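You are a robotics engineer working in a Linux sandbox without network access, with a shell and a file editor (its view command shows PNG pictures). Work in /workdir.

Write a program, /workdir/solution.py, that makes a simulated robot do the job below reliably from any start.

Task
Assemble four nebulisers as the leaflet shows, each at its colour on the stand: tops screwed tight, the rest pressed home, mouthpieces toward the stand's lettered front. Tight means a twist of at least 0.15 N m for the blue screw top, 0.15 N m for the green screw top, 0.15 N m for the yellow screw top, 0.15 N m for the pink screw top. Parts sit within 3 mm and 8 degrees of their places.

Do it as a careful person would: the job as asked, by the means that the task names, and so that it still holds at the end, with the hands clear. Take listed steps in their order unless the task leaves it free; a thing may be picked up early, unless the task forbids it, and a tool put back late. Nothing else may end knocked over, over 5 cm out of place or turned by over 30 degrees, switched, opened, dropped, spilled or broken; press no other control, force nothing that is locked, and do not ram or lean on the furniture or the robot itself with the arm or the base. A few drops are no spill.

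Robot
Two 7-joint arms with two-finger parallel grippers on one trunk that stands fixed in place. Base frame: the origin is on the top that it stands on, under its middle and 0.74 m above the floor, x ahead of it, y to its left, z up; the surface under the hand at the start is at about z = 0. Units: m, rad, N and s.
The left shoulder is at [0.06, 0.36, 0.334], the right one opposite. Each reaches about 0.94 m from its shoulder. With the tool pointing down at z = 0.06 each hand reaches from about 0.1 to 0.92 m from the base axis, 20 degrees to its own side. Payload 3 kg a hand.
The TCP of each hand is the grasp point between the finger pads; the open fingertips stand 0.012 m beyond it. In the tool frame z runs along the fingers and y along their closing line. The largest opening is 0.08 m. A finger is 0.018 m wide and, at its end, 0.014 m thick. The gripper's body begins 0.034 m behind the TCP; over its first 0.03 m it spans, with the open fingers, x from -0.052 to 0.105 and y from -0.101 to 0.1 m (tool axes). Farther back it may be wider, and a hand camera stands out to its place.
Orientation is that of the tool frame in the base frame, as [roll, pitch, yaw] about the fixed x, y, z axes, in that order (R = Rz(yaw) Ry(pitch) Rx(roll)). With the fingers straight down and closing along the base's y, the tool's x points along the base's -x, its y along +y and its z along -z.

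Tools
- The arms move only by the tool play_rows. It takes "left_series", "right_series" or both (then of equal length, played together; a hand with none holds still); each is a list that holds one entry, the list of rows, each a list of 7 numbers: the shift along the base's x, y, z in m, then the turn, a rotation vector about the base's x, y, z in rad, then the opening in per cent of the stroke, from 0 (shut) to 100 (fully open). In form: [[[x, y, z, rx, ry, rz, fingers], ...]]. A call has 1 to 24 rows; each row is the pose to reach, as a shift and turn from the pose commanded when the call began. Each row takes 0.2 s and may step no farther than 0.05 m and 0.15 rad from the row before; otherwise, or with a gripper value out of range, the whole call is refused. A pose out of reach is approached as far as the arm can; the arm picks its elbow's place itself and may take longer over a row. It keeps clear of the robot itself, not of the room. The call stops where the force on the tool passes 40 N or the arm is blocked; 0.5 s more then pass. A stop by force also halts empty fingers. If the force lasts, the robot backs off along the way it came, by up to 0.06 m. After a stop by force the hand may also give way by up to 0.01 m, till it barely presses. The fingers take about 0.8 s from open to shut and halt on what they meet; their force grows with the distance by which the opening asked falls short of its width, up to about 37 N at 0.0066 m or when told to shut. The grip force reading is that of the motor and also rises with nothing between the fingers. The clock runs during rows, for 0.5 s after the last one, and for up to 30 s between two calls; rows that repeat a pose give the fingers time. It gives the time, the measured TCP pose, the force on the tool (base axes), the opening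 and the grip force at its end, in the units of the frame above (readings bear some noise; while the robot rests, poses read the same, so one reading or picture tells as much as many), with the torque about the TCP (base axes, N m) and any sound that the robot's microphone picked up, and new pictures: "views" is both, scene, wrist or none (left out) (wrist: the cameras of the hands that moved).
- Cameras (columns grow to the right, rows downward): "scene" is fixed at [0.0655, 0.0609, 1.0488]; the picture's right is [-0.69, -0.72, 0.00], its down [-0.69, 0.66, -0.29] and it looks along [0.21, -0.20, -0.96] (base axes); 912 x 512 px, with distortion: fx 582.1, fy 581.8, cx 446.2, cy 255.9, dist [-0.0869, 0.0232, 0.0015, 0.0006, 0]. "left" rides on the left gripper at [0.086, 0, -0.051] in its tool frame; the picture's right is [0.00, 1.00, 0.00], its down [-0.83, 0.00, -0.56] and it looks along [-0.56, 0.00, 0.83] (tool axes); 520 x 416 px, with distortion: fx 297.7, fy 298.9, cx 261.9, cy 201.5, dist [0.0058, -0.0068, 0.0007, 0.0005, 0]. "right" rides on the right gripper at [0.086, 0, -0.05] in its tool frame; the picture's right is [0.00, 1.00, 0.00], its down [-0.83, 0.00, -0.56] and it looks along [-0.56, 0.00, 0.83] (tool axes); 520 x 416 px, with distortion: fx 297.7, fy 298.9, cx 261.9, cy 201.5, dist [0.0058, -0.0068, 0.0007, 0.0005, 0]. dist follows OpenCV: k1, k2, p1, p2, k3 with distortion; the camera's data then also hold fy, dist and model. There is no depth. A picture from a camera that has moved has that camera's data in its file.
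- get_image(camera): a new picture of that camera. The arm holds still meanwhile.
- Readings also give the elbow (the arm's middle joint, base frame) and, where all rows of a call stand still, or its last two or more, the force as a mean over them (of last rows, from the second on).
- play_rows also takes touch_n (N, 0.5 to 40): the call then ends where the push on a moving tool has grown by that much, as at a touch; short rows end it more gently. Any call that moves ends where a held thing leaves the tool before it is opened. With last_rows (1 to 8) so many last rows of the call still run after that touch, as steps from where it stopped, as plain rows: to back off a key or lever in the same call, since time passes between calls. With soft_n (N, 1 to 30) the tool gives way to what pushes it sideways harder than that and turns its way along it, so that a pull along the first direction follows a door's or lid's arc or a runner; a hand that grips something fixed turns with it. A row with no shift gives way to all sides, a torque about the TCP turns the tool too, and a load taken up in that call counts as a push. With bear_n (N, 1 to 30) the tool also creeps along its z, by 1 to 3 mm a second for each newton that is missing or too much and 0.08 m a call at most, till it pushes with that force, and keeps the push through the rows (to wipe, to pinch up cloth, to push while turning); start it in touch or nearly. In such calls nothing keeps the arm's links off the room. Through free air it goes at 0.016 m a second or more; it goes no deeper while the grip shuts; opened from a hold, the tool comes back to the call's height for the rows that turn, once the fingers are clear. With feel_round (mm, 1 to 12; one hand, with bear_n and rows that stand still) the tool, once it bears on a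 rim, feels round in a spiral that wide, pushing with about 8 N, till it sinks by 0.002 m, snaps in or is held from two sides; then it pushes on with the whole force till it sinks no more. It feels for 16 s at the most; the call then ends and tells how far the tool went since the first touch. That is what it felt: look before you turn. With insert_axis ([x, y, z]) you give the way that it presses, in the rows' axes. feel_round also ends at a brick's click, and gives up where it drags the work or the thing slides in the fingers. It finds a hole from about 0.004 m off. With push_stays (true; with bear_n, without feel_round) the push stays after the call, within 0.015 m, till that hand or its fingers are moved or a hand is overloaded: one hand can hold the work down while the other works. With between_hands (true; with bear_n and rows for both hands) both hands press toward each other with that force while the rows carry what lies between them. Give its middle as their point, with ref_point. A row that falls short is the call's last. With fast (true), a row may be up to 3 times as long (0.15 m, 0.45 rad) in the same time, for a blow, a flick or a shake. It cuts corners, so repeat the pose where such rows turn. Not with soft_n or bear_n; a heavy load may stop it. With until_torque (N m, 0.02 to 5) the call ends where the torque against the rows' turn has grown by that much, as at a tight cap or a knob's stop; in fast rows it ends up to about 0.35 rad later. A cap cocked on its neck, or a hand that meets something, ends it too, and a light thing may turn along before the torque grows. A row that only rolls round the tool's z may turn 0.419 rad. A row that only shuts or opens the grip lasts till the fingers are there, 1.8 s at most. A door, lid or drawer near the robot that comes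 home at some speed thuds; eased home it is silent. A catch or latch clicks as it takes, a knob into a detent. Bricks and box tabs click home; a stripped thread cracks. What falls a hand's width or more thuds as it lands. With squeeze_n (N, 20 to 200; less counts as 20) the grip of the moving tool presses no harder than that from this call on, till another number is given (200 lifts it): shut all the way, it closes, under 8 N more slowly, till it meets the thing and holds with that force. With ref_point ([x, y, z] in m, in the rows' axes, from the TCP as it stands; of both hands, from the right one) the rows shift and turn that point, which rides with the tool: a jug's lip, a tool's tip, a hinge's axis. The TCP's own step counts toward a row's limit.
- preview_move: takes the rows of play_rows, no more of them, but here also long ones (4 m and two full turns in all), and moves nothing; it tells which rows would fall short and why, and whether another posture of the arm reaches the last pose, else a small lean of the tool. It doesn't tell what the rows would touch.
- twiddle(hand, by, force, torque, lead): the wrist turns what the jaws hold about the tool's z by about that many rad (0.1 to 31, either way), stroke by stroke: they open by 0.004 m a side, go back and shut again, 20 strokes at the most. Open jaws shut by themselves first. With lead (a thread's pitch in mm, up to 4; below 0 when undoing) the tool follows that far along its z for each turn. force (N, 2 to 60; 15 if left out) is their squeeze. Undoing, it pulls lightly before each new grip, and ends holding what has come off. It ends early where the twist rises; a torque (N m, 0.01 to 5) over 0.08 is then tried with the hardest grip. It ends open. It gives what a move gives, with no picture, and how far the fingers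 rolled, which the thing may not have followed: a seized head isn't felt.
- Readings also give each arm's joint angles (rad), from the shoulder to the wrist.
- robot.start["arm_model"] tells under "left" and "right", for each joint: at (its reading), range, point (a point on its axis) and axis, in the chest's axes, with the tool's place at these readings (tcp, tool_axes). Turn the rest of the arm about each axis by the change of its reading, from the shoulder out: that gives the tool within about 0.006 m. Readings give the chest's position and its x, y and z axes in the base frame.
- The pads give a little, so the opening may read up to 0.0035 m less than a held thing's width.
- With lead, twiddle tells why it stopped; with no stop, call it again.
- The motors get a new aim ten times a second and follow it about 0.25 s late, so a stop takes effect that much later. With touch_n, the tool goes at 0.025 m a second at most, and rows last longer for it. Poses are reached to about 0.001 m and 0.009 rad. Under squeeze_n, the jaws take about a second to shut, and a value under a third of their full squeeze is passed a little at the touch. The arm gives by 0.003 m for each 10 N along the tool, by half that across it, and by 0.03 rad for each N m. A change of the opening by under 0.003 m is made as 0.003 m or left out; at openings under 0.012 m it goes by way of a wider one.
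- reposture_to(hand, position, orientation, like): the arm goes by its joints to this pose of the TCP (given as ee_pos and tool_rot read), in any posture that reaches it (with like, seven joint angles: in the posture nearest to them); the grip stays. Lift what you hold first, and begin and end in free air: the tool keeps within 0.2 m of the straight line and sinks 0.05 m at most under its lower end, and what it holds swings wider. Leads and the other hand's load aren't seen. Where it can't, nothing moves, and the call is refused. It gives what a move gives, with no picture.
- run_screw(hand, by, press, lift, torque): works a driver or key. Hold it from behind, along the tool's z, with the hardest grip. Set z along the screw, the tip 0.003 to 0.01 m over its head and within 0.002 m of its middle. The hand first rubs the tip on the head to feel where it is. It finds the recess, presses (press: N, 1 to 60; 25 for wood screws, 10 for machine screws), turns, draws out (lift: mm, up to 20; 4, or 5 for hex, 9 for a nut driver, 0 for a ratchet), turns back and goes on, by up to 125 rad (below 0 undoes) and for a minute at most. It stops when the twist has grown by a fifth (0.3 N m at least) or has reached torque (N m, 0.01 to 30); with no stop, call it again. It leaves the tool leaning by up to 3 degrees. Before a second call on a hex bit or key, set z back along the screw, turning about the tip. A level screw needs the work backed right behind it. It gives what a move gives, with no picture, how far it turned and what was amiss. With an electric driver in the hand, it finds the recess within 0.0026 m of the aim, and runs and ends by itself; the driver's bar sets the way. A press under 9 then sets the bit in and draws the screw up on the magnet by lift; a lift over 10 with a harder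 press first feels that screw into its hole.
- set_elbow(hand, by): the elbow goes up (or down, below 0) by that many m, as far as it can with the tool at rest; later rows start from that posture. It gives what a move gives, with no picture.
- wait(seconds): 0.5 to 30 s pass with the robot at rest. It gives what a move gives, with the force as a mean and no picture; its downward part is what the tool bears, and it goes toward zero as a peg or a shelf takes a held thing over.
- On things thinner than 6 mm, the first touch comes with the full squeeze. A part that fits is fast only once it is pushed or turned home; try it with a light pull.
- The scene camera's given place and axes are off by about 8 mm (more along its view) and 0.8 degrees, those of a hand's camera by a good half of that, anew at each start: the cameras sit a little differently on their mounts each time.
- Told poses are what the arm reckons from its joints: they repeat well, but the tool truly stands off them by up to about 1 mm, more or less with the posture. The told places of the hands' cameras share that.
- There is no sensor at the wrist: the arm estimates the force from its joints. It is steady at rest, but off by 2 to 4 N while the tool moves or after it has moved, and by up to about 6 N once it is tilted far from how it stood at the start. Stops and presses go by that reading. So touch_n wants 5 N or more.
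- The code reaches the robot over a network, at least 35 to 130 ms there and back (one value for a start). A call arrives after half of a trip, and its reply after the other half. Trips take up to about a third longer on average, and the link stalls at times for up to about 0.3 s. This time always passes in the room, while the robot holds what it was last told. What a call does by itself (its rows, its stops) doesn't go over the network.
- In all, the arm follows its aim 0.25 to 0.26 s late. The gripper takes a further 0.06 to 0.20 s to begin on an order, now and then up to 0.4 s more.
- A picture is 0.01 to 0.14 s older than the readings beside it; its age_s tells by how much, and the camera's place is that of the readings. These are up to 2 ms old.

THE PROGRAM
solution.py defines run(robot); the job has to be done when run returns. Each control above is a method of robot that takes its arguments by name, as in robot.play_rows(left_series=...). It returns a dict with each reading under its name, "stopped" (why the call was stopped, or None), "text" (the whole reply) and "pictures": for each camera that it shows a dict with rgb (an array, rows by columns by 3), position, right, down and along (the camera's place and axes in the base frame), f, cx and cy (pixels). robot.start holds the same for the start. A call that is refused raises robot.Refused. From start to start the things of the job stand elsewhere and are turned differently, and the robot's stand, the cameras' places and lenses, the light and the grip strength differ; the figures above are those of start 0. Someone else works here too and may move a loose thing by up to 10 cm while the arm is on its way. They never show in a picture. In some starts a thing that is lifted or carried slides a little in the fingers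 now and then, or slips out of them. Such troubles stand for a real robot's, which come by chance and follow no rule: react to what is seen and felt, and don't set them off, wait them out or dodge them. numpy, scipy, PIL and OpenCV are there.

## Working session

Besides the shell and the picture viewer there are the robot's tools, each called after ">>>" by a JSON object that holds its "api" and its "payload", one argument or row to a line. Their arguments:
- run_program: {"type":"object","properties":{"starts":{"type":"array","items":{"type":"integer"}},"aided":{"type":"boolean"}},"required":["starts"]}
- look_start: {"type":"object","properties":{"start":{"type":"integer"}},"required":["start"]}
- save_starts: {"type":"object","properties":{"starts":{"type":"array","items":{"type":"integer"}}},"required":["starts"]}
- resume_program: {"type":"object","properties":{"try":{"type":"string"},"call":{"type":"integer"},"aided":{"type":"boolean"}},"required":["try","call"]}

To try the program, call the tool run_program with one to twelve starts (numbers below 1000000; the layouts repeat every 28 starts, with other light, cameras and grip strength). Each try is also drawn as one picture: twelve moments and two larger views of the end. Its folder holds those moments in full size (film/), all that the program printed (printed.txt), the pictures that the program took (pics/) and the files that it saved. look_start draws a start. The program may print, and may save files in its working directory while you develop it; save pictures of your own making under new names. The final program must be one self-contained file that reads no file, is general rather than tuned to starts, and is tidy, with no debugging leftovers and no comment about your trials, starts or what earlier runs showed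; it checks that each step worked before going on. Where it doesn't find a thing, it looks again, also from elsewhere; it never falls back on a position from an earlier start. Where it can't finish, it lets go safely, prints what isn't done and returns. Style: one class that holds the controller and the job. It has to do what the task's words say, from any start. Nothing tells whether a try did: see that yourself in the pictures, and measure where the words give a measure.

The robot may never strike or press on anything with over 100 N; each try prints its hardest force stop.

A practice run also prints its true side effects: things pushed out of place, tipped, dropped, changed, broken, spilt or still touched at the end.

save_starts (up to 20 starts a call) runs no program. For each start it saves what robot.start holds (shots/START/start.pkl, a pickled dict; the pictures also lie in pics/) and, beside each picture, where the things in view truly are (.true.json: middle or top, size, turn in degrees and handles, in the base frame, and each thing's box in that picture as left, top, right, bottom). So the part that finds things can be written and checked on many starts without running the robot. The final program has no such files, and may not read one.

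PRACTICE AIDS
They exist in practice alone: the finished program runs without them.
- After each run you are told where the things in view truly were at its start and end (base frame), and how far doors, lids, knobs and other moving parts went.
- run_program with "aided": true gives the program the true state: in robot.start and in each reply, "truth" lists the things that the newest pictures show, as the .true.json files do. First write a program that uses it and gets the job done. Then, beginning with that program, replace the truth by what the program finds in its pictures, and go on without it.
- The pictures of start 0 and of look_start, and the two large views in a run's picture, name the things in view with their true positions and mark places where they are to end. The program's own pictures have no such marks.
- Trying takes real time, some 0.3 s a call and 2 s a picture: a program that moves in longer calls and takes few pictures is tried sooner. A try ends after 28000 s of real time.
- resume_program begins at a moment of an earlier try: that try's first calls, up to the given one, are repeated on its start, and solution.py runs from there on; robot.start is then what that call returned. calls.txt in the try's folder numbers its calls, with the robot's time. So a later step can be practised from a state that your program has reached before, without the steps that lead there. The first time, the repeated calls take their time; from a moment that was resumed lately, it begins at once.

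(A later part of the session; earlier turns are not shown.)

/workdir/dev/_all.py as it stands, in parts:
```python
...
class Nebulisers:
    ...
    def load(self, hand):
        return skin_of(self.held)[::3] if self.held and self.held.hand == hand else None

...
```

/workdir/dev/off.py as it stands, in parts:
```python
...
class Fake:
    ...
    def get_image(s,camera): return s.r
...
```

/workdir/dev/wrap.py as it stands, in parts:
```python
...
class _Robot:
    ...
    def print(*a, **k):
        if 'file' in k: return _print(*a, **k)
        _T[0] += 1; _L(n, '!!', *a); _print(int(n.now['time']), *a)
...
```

View /tmp/end_048.png

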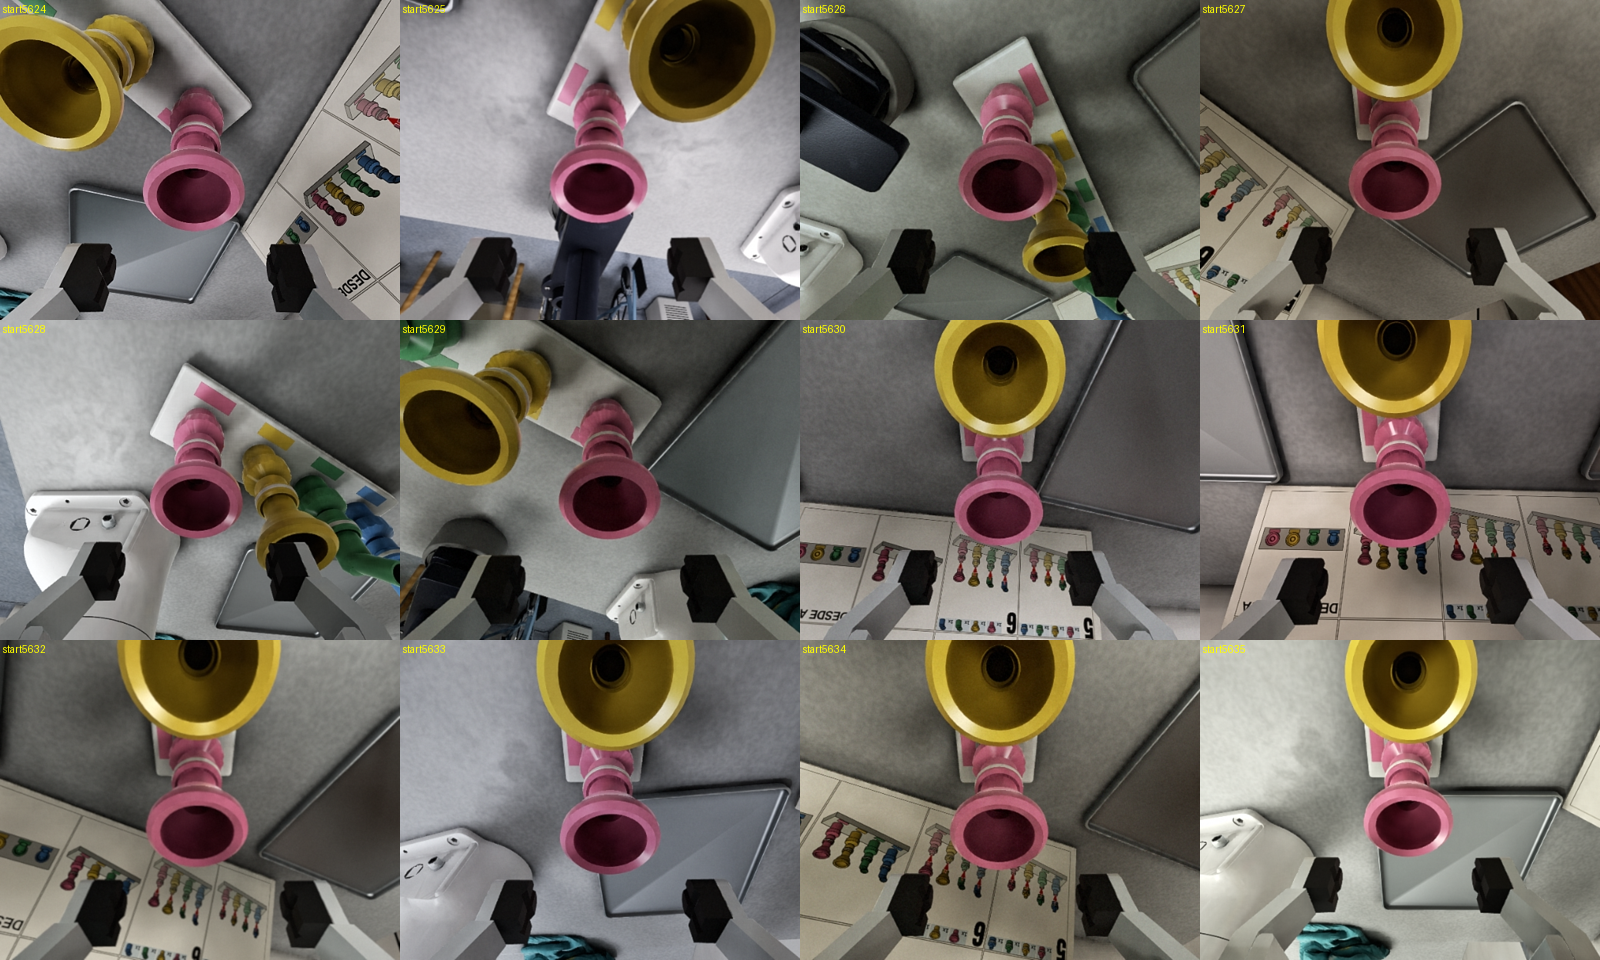

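View /tmp/endscene_048.png

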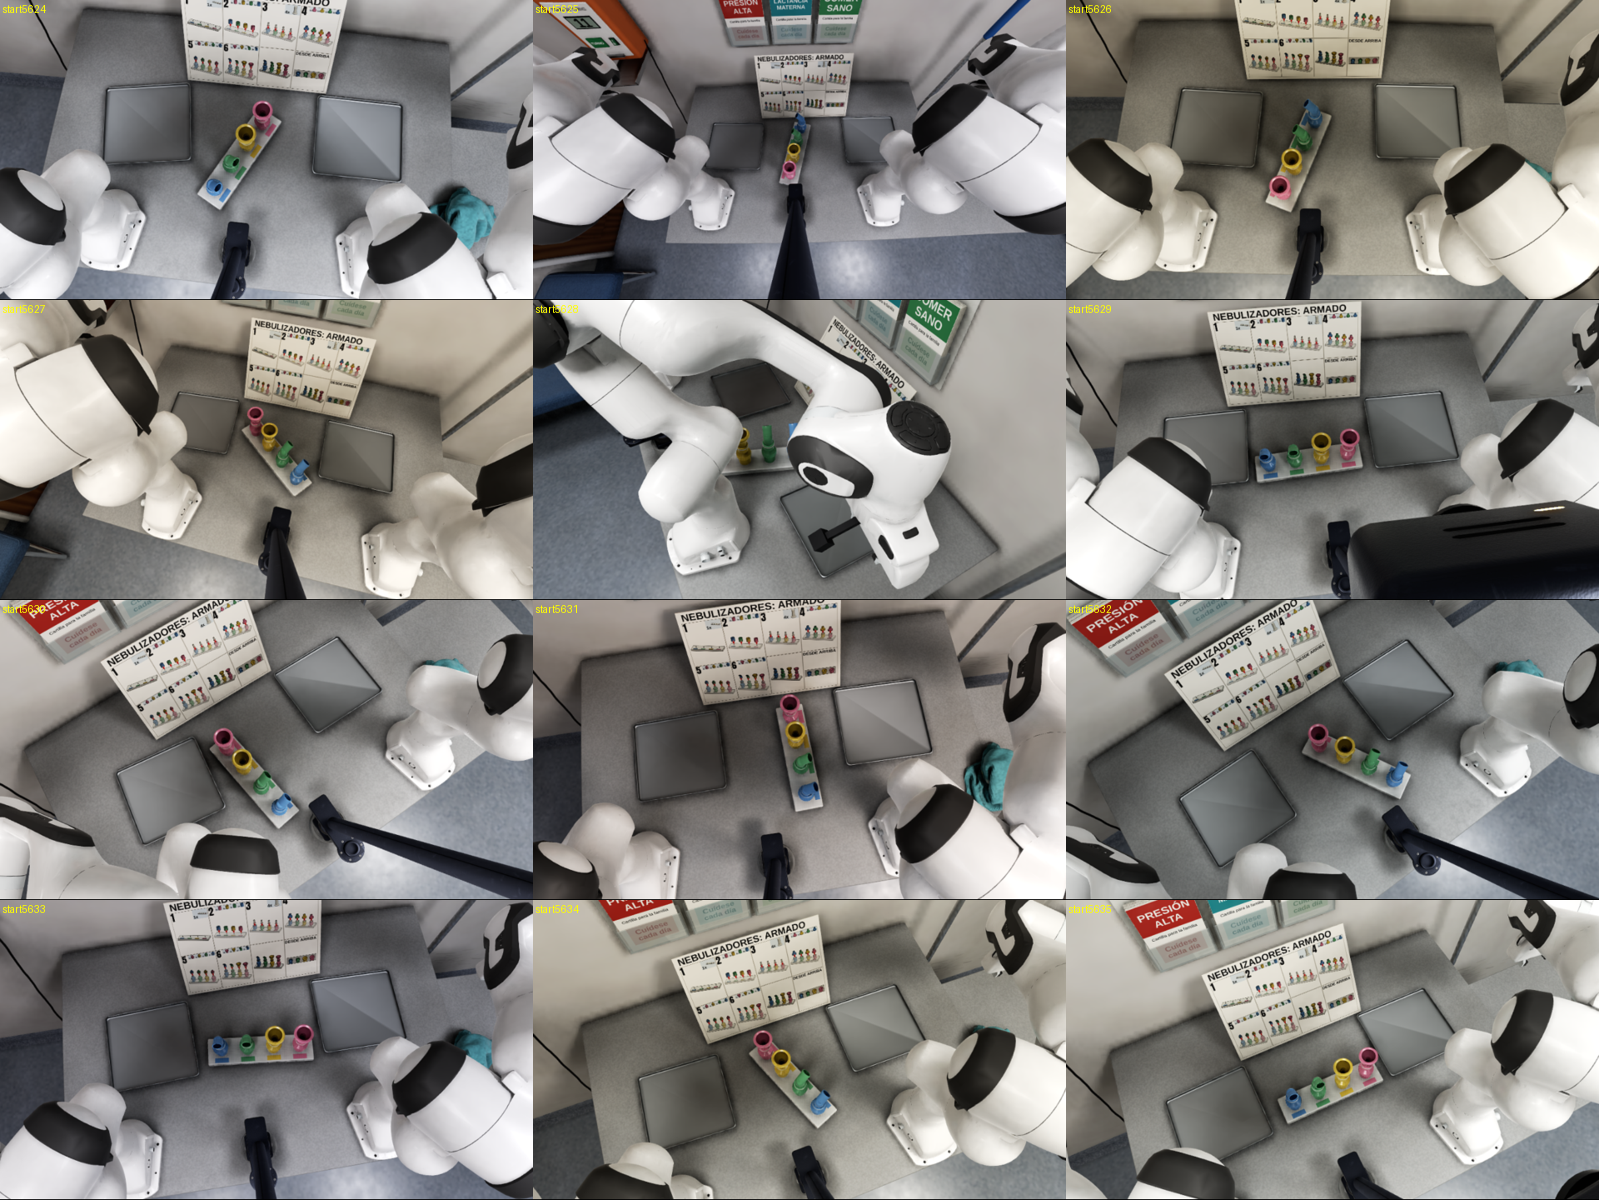

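```bash
cd /workdir && cat > /tmp/when.py <<'E'
import json,glob,cv2,numpy as np
fs=sorted(f for f in glob.glob('runs/048_start5632/pics/*.png') if 'scene' not in f)[2:22]
tiles=[]
for f in fs:
    im=cv2.imread(f); c=json.load(open(f[:-4]+'.json'))
    for (x,y,a),col in (((0.264,0.05,28),(0,0,255)),((0.236,-0.017,29),(0,255,0))):
        a=np.radians(a);u=np.array([np.cos(a),np.sin(a),0]);v=np.array([-np.sin(a),np.cos(a),0])
        P=np.array([np.array([x,y,0.015])+i*0.15*u+j*0.04*v for i,j in((1,1),(1,-1),(-1,-1),(-1,1))])-c['position']
        z=P@c['along']; px=np.c_[P@c['right']/z*c['f']+c['cx'],P@c['down']/z*c['fy']+c['cy']]
        cv2.polylines(im,[px.astype(np.int32)],True,col,2)
    cv2.putText(im,f.split('/')[-1]+' z=%.2f'%c['position'][2],(5,25),0,0.8,(0,255,255),2)
    tiles.append(cv2.resize(im,(325,260)))
cv2.imwrite('/tmp/when.png',np.vstack([np.hstack(tiles[i:i+5]) for i in range(0,20,5)]))
E
python3 /tmp/when.py
```

```text
(no output)
```

View /tmp/when.png

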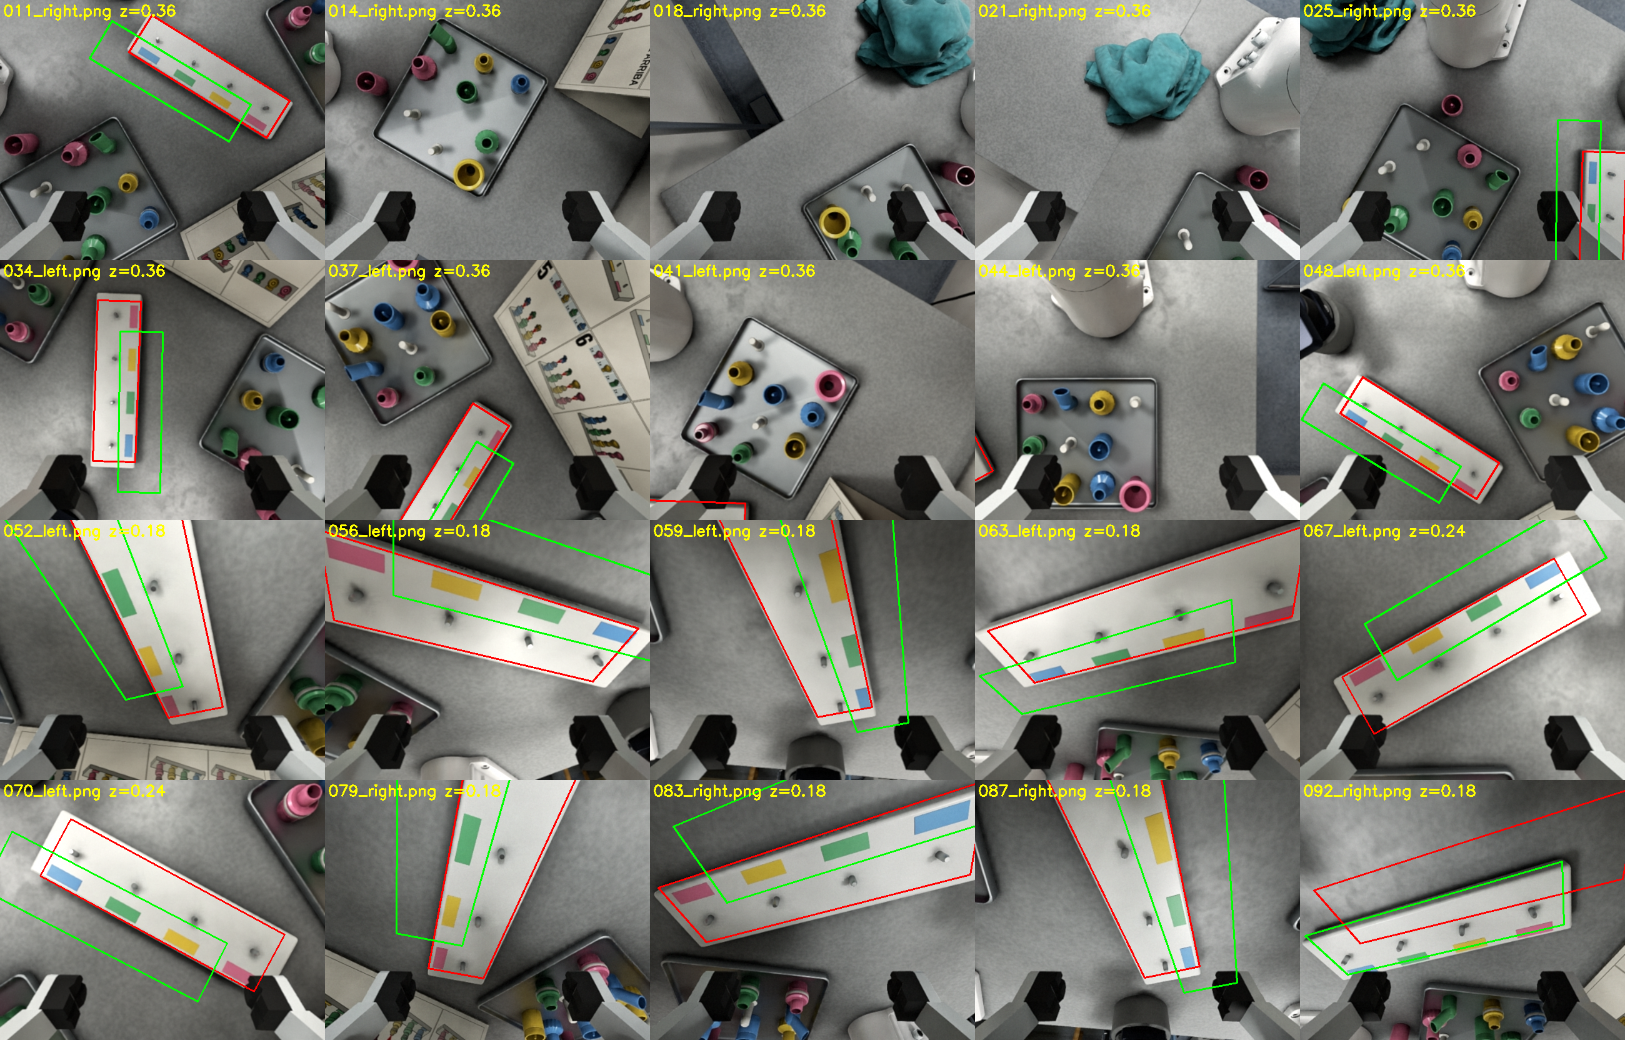

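```bash
cd /workdir && sed -n 508,622p runs/046_start5600/calls.txt | awk '{printf "%s %s %s; ", $1,$2,$4}'; echo; python3 - <<'E'
import glob,json,cv2,numpy as np
calls=[l.split() for l in open('runs/046_start5600/calls.txt')]
imgs=[int(c[0]) for c in calls if c[3]=='get_image']
fs=sorted((f for f in glob.glob('runs/046_start5600/pics/*.png') if '/000_' not in f), key=lambda f:int(f.split('/')[-1].split('_')[0]))
print(len(imgs),len(fs))
tiles=[]
for n,f in zip(imgs,fs):
    if 508<n<622:
        c=json.load(open(f[:-4]+'.json')); im=cv2.imread(f)
        cv2.putText(im,'%d %s z=%.2f'%(n,f.split('_')[-1][:-4],c['position'][2]),(5,25),0,0.8,(0,255,255),2)
        tiles.append(cv2.resize(im,(270,216)))
print(len(tiles))
while len(tiles)%6: tiles.append(0*tiles[0])
cv2.imwrite('/tmp/met.png',np.vstack([np.hstack(tiles[i:i+6]) for i in range(0,len(tiles),6)]))
E
```

```text
508 900.6 twiddle; 509 901.8 play_rows; 510 901.9 get_image; 511 908.4 play_rows; 512 911.5 reposture_to; 513 913.9 reposture_to; 514 914.9 wait; 515 917.0 reposture_to; 516 918.0 wait; 517 919.2 play_rows; 518 919.3 get_image; 519 920.8 play_rows; 520 920.8 get_image; 521 922.1 play_rows; 522 923.3 play_rows; 523 923.3 get_image; 524 924.4 play_rows; 525 925.4 play_rows; 526 926.4 play_rows; 527 927.3 play_rows; 528 929.7 play_rows; 529 932.4 play_rows; 530 933.6 play_rows; 531 935.6 reposture_to; 532 936.7 wait; 533 936.7 get_image; 534 938.3 reposture_to; 535 939.3 wait; 536 939.5 get_image; 537 941.3 reposture_to; 538 942.3 wait; 539 942.4 get_image; 540 943.9 reposture_to; 541 945.0 wait; 542 945.0 get_image; 543 947.2 reposture_to; 544 948.2 wait; 545 948.3 get_image; 546 949.4 play_rows; 547 952.1 reposture_to; 548 953.1 wait; 549 955.7 reposture_to; 550 958.4 reposture_to; 551 959.4 wait; 552 959.5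 get_image; 553 960.8 reposture_to; 554 961.9 wait; 555 961.9 get_image; 556 963.6 reposture_to; 557 964.7 wait; 558 964.7 get_image; 559 967.7 reposture_to; 560 969.3 reposture_to; 561 970.3 wait; 562 970.4 get_image; 563 972.3 reposture_to; 564 973.3 wait; 565 973.4 get_image; 566 996.0 reposture_to; 567 997.9 reposture_to; 568 998.9 wait; 569 1001.9 reposture_to; 570 1002.9 wait; 571 1003.0 get_image; 572 1005.9 reposture_to; 573 1008.7 reposture_to; 574 1012.6 reposture_to; 575 1013.6 wait; 576 1013.7 get_image; 577 1020.0 reposture_to; 578 1023.7 reposture_to; 579 1024.8 wait; 580 1024.8 get_image; 581 1047.5 play_rows; 582 1052.4 reposture_to; 583 1053.4 wait; 584 1054.6 play_rows; 585 1054.6 get_image; 586 1056.1 play_rows; 587 1056.2 get_image; 588 1057.5 play_rows; 589 1058.6 play_rows; 590 1058.7 get_image; 591 1059.8 play_rows; 592 1062.2 play_rows; 593 1063.1 play_rows; 594 1064.5 play_rows; 595 1067.0 reposture_to; 596 1068.6 reposture_to; 597 1069.6 wait; 598 1069.7 get_image; 599 1070.9 play_rows; 600 1071.0 get_image; 601 1072.3 play_rows; 602 1073.2 play_rows; 603 1074.2 play_rows; 604 1075.2 play_rows; 605 1078.9 play_rows; 606 1080.5 play_rows; 607 1081.5 play_rows; 608 1083.2 play_rows; 609 1085.5 play_rows; 610 1088.0 reposture_to; 611 1091.1 reposture_to; 612 1092.1 wait; 613 1094.9 reposture_to; 614 1097.5 reposture_to; 615 1098.5 wait; 616 1098.6 get_image; 617 1098.8 get_image; 618 1099.9 play_rows; 619 1101.8 play_rows; 620 1108.5 twiddle; 621 1110.9 play_rows; 622 1111.8 play_rows; 
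176 176
24
```

View /tmp/met.png

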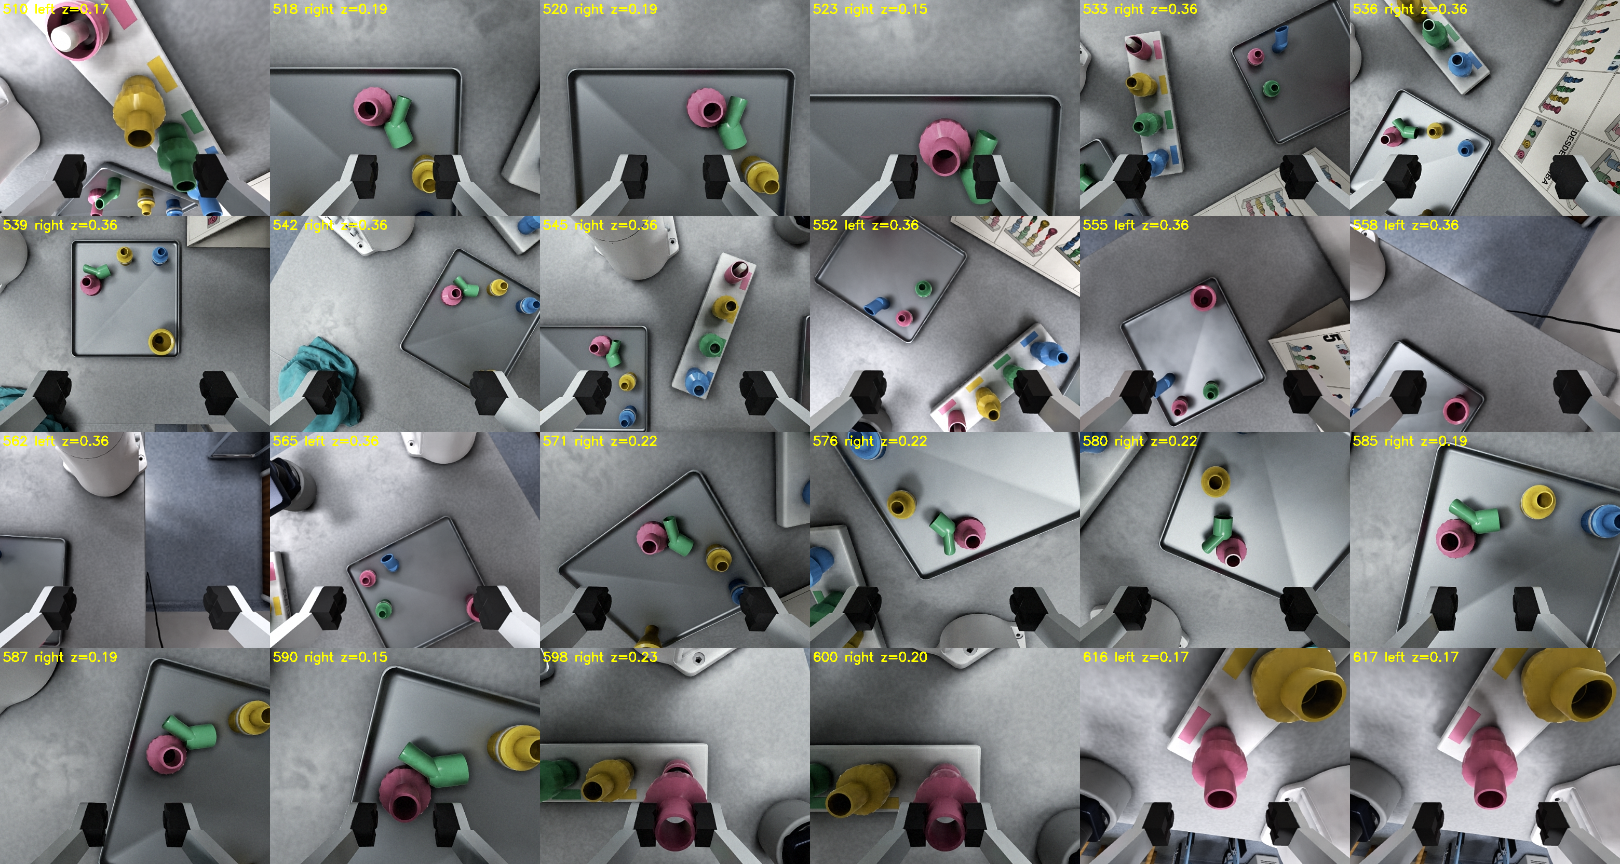

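```bash
cd /workdir && python3 - <<'E'
import glob,json,cv2,numpy as np
calls=[l.split() for l in open('runs/046_start5600/calls.txt')]
imgs=[int(c[0]) for c in calls if c[3]=='get_image']
fs=sorted((f for f in glob.glob('runs/046_start5600/pics/*.png') if '/000_' not in f), key=lambda f:int(f.split('/')[-1].split('_')[0]))
tiles=[]
for n,f in zip(imgs,fs):
    if n>520: break
    c=json.load(open(f[:-4]+'.json'))
    P=np.array([0.275,-0.385,0.025])-c['position']; z=P@c['along']
    u,v=P@c['right']/z*c['f']+c['cx'],P@c['down']/z*c['fy']+c['cy']
    if z>0 and 0<u<520 and 0<v<416:
        im=cv2.imread(f); cv2.circle(im,(int(u),int(v)),int(0.04/z*298),(0,0,255),2)
        cv2.putText(im,'%d %s z=%.2f'%(n,f.split('_')[-1][:-4],c['position'][2]),(5,25),0,0.8,(0,255,255),2)
        tiles.append(cv2.resize(im,(240,192)))
print(len(tiles))
while len(tiles)%7: tiles.append(0*tiles[0])
cv2.imwrite('/tmp/met.png',np.vstack([np.hstack(tiles[i:i+7]) for i in range(0,len(tiles),7)]))
E
```

```text
32
```

View /tmp/met.png

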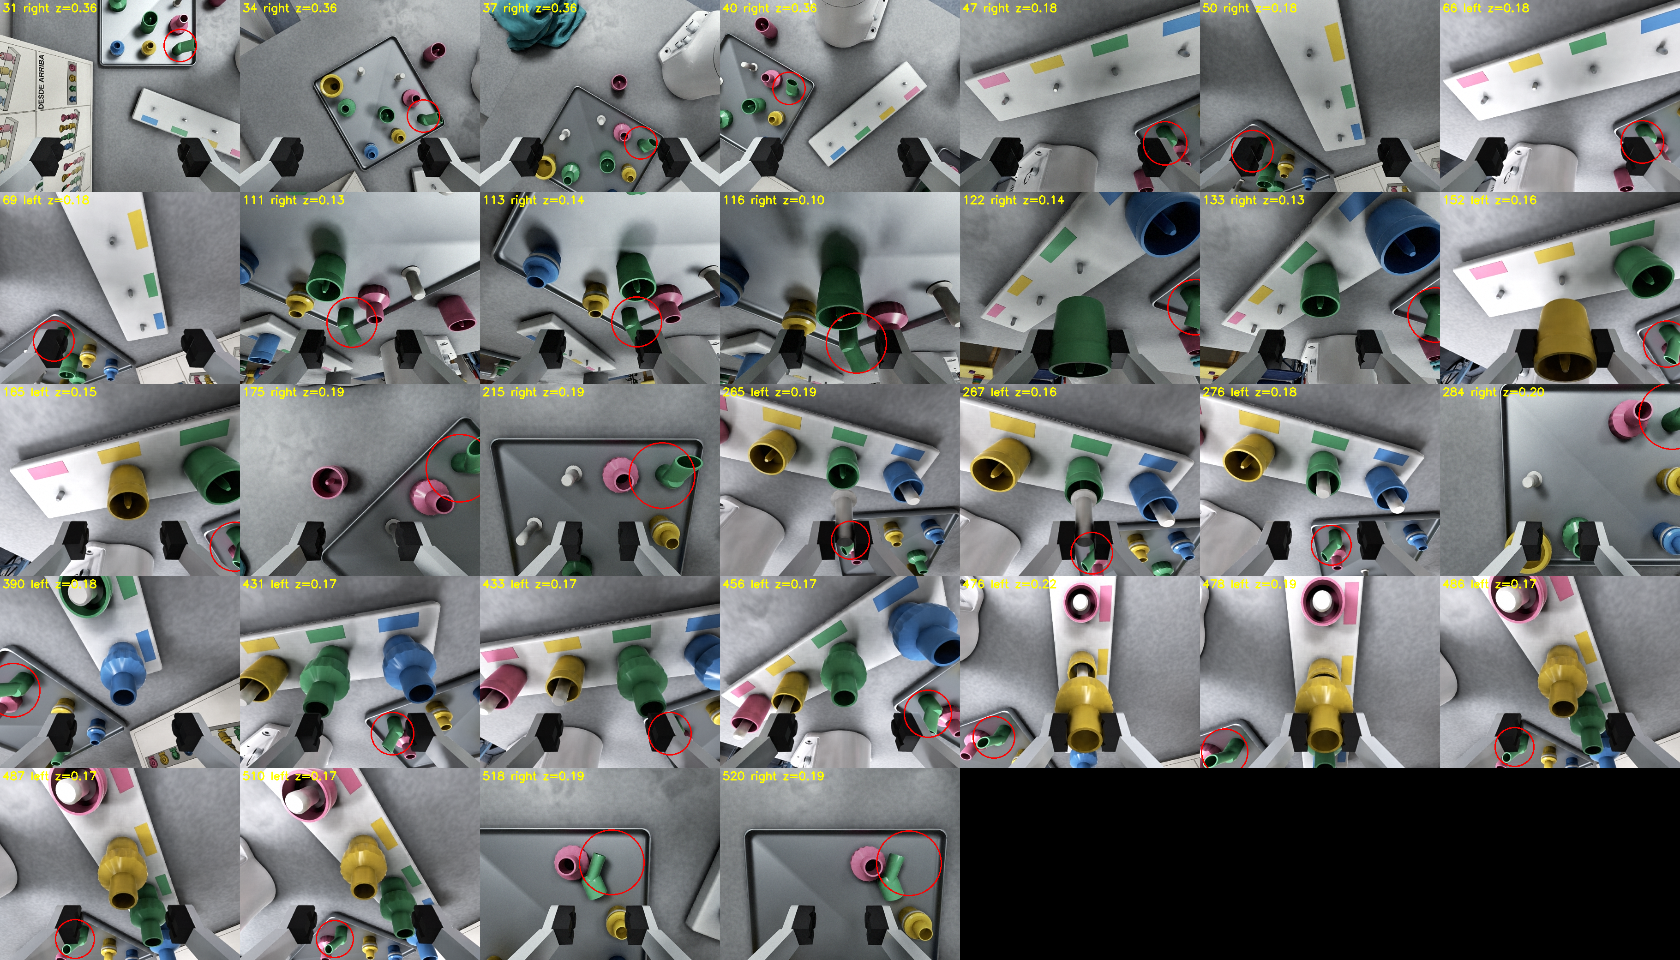

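```bash
cd /workdir && cp solution.py dev/solution_final_046.py && rm -rf dev/src_046 && cp -r src dev/src_046 && grep -n "def travel" -A62 solution.py && grep -n "def go" -A12 solution.py && cat > solution.py <<'E'
def run(robot):
    for key, value in robot.start.items():
        if "joint" in key or "ee_pos" in key or "tool_rot" in key or key in ("stopped", "time"):
            print(key, value)
    print(robot.start["text"][:400])
    for camera in ("scene", "left", "right"):
        for thing in robot.get_image(camera=camera).get("truth", []):
            if "green mouthpiece" in str(thing):
                print(camera, str(thing)[:200])
E
```

```text
579:    def travel(self, hand, goal):
580-        """Take an arm to a posture, the other one resting; tell whether it got there."""
581-        other = OTHER[hand]
582-        if goal is not self.rest[hand] and length(self.joints(other) - self.rest[other]) > 0.3:
583-            if not self.travel(other, self.rest[other]):
584-                return False
585-        refused = []
586-        for _ in range(6):
587-            way = self.route(hand, goal, refused)
588-            if way is None:
589-                break
590-            for before, q in zip(way, way[1:]):
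591-                here = self.joints(hand)
592-                if length(here - before) > 0.3 and not self.leg_clear(hand, here, q, self.room()):
593-                    break
594-                if not self.swing(hand, q):
595-                    refused.append((self.joints(hand), q))
596-                    break
597-            else:
598-                self.call("wait", seconds=0.5)
599-                return True
600-        return False
601-
602-    # ---- Pictures ----
603-
604-    def look(self, hand):
605-        """Take a picture with a hand's camera and split it into one signal for each colour."""
606-        picture = self.robot.get_image(camera=hand)["pictures"][hand]
607-        rgb = np.asarray(picture["rgb"], np.float32)
608-        dull = rgb[::4, ::4].reshape(-1, 3)
609-        dull = dull[(np.ptp(dull, axis=1) < 0.25 * dull.max(1)) & (dull.min(1) > 35) & (dull.max(1) < 245)]
610-        if len(dull) > 500:
611-            self.casts[hand].append(np.median(dull / dull.mean(1, keepdims=True), axis=0))
612-        rgb = cv2.GaussianBlur(rgb / np.median(self.casts[hand], axis=0).astype(np.float32), (0, 0), 0.7)
613-        red, green, blue = cv2.split(rgb)
614-        chroma = (red - (green + blue) / 2 + 0.866j * (green - blue)).astype(np.complex64)
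615-        signals, masks = {"white": rgb.mean(2)}, {}
616-        for colour, hue in HUES.items():
617-            own = chroma * np.complex64(np.exp(-1j * np.radians(hue)))
618-            signals[colour] = np.maximum(0, own.real - 0.9 * abs(own.imag))
619-            masks[colour] = ndimage.binary_fill_holes((own.real > 0.14 * rgb.max(2) + 4)
620-                                                      & (abs(own.imag) < 0.4 * own.real))
621-        tint = chroma / (rgb.max(2) + 15)
622-        p, R = self.pose(hand)
623-        left, _, right = np.linalg.svd(np.stack([picture[axis] for axis in ("right", "down", "along")], 1))
624-        return Record(hand=hand, p=p, R=R, opening=self.width(hand), signals=signals, masks=masks,
625-                      tint=tint, at=np.array(picture["position"]), axes=left @ right,
626-                      focus=np.array([picture["f"], picture.get("fy", picture["f"])]),
627-                      middle=np.array([picture["cx"], picture["cy"]]), dist=picture.get("dist", np.zeros(5)),
628-                      held=[self.carried()] if self.held else [])
629-
630-    def eye(self, view):
631-        """The calibrated place and axes of the camera that took a view."""
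632-        lens = self.lens[view.hand]
633-        return view.at + view.axes @ lens[:3], view.axes @ spin(lens[3:6])
634-
635-    def project(self, view, points):
636-        """Pixels (column, row) of points; those behind the camera land far outside."""
637-        at, axes = self.eye(view)
638-        lens = self.lens[view.hand]
639-        seen = (points - at) @ axes
640-        x, y = np.moveaxis(np.clip(seen[..., :2] / np.maximum(seen[..., 2:], 1e-4), -2, 2), -1, 0)
641-        k1, k2, p1, p2 = view.dist[:4]
1354:    def go(self, hand, q):
1355-        if not self.travel(hand, q):
1356-            raise RuntimeError("there is no clear way for the arm")
1357-
1358-    def feel(self, hand, rise, touch=9, stride=0.002):
1359-        """Go slowly up or down until something resists; tell whether it did."""
1360-        return bool(self.play(hand, rise * UP, stride=stride, still=0, touch_n=touch))
1361-
1362-    def rise(self, hand, height):
1363-        self.move(hand, self.pose(hand)[0] + height * UP, within=0.01)
1364-
1365-    def glances(self, hand):
1366-        """Views from either side of where a hand stands, and from farther back if it leans."""
```

>>> {"api": "resume_program", "payload": {
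  "try": "046_start5600",
  "call": 514,
  "aided": true
}}

```text
start 5600: the program ran to its end; ended at 918 s after 3 calls; force stops 1, the hardest at 40 N; side effects: none; picture: runs/049_start5600/film.png
truly, at the start (base frame, m): nebuliser stand middle [0.236, -0.189, 0.017], turned 159.0 degrees; jet cone middle [0.28, -0.495, 0.023], turned -90.0 degrees; jet cone middle [0.268, 0.23, 0.023], turned -93.0 degrees; jet cone middle [0.355, -0.555, 0.023], turned -90.0 degrees; jet cone middle [0.335, 0.106, 0.023], turned -93.0 degrees; blue nebuliser cup middle [0.339, 0.166, 0.025], turned -93.0 degrees; blue screw top middle [0.414, 0.161, 0.024], turned -93.0 degrees; blue valve chamber middle [0.43, -0.375, 0.024], turned -90.0 degrees; blue mouthpiece middle [0.253, 0.111, 0.03], turned -93.0 degrees; green nebuliser cup middle [0.355, -0.435, 0.025], turned -90.0 degrees; green screw top middle [0.43, -0.495, 0.024], turned -90.0 degrees; green valve chamber middle [0.332, 0.046, 0.024], turned -93.0 degrees; green mouthpiece middle [0.273, -0.375, 0.03], turned -90.0 degrees; yellow nebuliser cup middle [0.41, 0.101, 0.025], turned -93.0 degrees; yellow screw top middle [0.264, 0.17, 0.024], turned -93.0 degrees; yellow valve chamber middle [0.355, -0.375, 0.024], turned -90.0 degrees
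truly, at the end (base frame, m): nebuliser stand middle [0.235, -0.189, 0.017], turned 159.0 degrees; jet cone middle [0.341, -0.231, 0.059], turned -53.0 degrees; jet cone middle [0.127, -0.152, 0.059], turned -40.0 degrees; jet cone middle [0.295, -0.536, 0.023], turned -90.0 degrees; jet cone middle [0.27, -0.204, 0.059], turned 126.0 degrees; blue nebuliser cup middle [0.341, -0.231, 0.043], turned -160.0 degrees; blue screw top middle [0.341, -0.231, 0.072], turned -163.0 degrees; blue valve chamber middle [0.43, -0.375, 0.024], turned -90.0 degrees; blue mouthpiece middle [0.253, 0.111, 0.03], turned -93.0 degrees; green nebuliser cup middle [0.27, -0.204, 0.043], turned -65.0 degrees; green screw top middle [0.27, -0.204, 0.072], turned -139.0 degrees; green valve chamber middle [0.332, 0.046, 0.024], turned -93.0 degrees; green mouthpiece middle [0.273, -0.375, 0.03], turned -90.0 degrees; yellow nebuliser cup middle [0.199, -0.178, 0.043], turned 83.0 degrees; yellow screw top middle [0.199, -0.178, 0.072], turned -97.0 degrees; yellow valve chamber middle [0.355, -0.375, 0.024], turned -90.0 degrees
stopped None
time 917.4
left_ee_pos [0.2758, 0.6317, 0.3171]
left_tool_rot [-3.14, 0.002, -3.039]
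left_joint angles [-0.892, -0.621, -0.009, 2.7, -0.003, 1.061, -0.794]
right_ee_pos [0.2759, -0.632, 0.3172]
right_tool_rot [-3.14, 0.003, 3.044]
right_joint angles [-0.892, -0.621, -0.009, 2.702, -0.003, 1.059, -0.798]
time: 917.4
left_ee_pos: [0.2758, 0.6317, 0.3171]
left_tool_rot: [-3.14, 0.002, -3.039]
left_contact_force: [0.7, -0.7, -0.8]
left_mean force: [0.68, -0.67, -0.79]
left_torque: [0.16, 0.0, -0.03]
left_grip_width: 0.0661
left_finger_force: 0.1
left_joint angles: [-0.892, -0.621, -0.009, 2.7, -0.003, 1.061, -0.794]
left_elbow: [-0.0139, 0.2701, 0.6389]
right_ee_pos: [0.2759, -0.632, 0.3172]
right_to
scene {'name': 'green mouthpiece', 'centre': [0.273, -0.375, 0.03], 'size': [0.026, 0.041, 0.051], 'yaw': -90.0, 'tilt': 0, 'foot_top_z': [0.004, 0.055]}
left {'name': 'green mouthpiece', 'centre': [0.273, -0.375, 0.03], 'size': [0.026, 0.041, 0.051], 'yaw': -90.0, 'tilt': 0, 'foot_top_z': [0.004, 0.055]}
right {'name': 'green mouthpiece', 'centre': [0.273, -0.375, 0.03], 'size': [0.026, 0.041, 0.051], 'yaw': -90.0, 'tilt': 0, 'foot_top_z': [0.004, 0.055]}
```

>>> {"api": "resume_program", "payload": {
  "try": "046_start5600",
  "call": 515,
  "aided": true
}}

```text
start 5600: the program ran to its end; ended at 920 s after 3 calls; force stops 0; side effects: none; picture: runs/050_start5600/film.png
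truly, at the start (base frame, m): nebuliser stand middle [0.236, -0.189, 0.017], turned 159.0 degrees; jet cone middle [0.28, -0.495, 0.023], turned -90.0 degrees; jet cone middle [0.268, 0.23, 0.023], turned -93.0 degrees; jet cone middle [0.355, -0.555, 0.023], turned -90.0 degrees; jet cone middle [0.335, 0.106, 0.023], turned -93.0 degrees; blue nebuliser cup middle [0.339, 0.166, 0.025], turned -93.0 degrees; blue screw top middle [0.414, 0.161, 0.024], turned -93.0 degrees; blue valve chamber middle [0.43, -0.375, 0.024], turned -90.0 degrees; blue mouthpiece middle [0.253, 0.111, 0.03], turned -93.0 degrees; green nebuliser cup middle [0.355, -0.435, 0.025], turned -90.0 degrees; green screw top middle [0.43, -0.495, 0.024], turned -90.0 degrees; green valve chamber middle [0.332, 0.046, 0.024], turned -93.0 degrees; green mouthpiece middle [0.273, -0.375, 0.03], turned -90.0 degrees; yellow nebuliser cup middle [0.41, 0.101, 0.025], turned -93.0 degrees; yellow screw top middle [0.264, 0.17, 0.024], turned -93.0 degrees; yellow valve chamber middle [0.355, -0.375, 0.024], turned -90.0 degrees
truly, at the end (base frame, m): nebuliser stand middle [0.235, -0.189, 0.017], turned 159.0 degrees; jet cone middle [0.341, -0.231, 0.059], turned -53.0 degrees; jet cone middle [0.127, -0.152, 0.059], turned -40.0 degrees; jet cone middle [0.295, -0.536, 0.023], turned -90.0 degrees; jet cone middle [0.27, -0.204, 0.059], turned 126.0 degrees; blue nebuliser cup middle [0.341, -0.231, 0.043], turned -160.0 degrees; blue screw top middle [0.341, -0.231, 0.072], turned -163.0 degrees; blue valve chamber middle [0.43, -0.375, 0.024], turned -90.0 degrees; blue mouthpiece middle [0.253, 0.111, 0.03], turned -93.0 degrees; green nebuliser cup middle [0.27, -0.204, 0.043],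 turned -65.0 degrees; green screw top middle [0.27, -0.204, 0.072], turned -139.0 degrees; green valve chamber middle [0.332, 0.046, 0.024], turned -93.0 degrees; green mouthpiece middle [0.273, -0.375, 0.03], turned -90.0 degrees; yellow nebuliser cup middle [0.199, -0.178, 0.043], turned 83.0 degrees; yellow screw top middle [0.199, -0.178, 0.072], turned -97.0 degrees; yellow valve chamber middle [0.355, -0.375, 0.024], turned -90.0 degrees
stopped None
time 919.5
left_ee_pos [0.2758, 0.6317, 0.3171]
left_tool_rot [-3.14, 0.002, -3.039]
left_joint angles [-0.892, -0.621, -0.009, 2.7, -0.003, 1.061, -0.794]
right_ee_pos [0.2795, -0.4346, 0.11]
right_tool_rot [-3.138, -0.504, 3.14]
right_joint angles [-0.093, -0.161, -0.175, 2.916, -0.199, 0.883, -0.091]
time: 919.5
left_ee_pos: [0.2758, 0.6317, 0.3171]
left_tool_rot: [-3.14, 0.002, -3.039]
left_contact_force: [0.6, -0.6, -0.7]
left_torque: [0.15, -0.02, -0.03]
left_grip_width: 0.0661
left_finger_force: 0.0
left_joint angles: [-0.892, -0.621, -0.009, 2.7, -0.003, 1.061, -0.794]
left_elbow: [-0.0141, 0.2701, 0.6391]
right_ee_pos: [0.2795, -0.4346, 0.11]
right_tool_rot: [-3.138, -0.504, 3.14]
right_
scene {'name': 'green mouthpiece', 'centre': [0.273, -0.375, 0.03], 'size': [0.026, 0.041, 0.051], 'yaw': -90.0, 'tilt': 0, 'foot_top_z': [0.004, 0.055]}
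left {'name': 'green mouthpiece', 'centre': [0.273, -0.375, 0.03], 'size': [0.026, 0.041, 0.051], 'yaw': -90.0, 'tilt': 0, 'foot_top_z': [0.004, 0.055]}
right {'name': 'green mouthpiece', 'centre': [0.273, -0.375, 0.03], 'size': [0.026, 0.041, 0.051], 'yaw': -90.0, 'tilt': 0, 'foot_top_z': [0.004, 0.055]}
```

```bash
cd /workdir && cp solution.py dev/peek.py && cp dev/solution_final_046.py solution.py && md5sum solution.py
```

```text
493c5bafa6b25b7658e153a9ed6de495  solution.py
```

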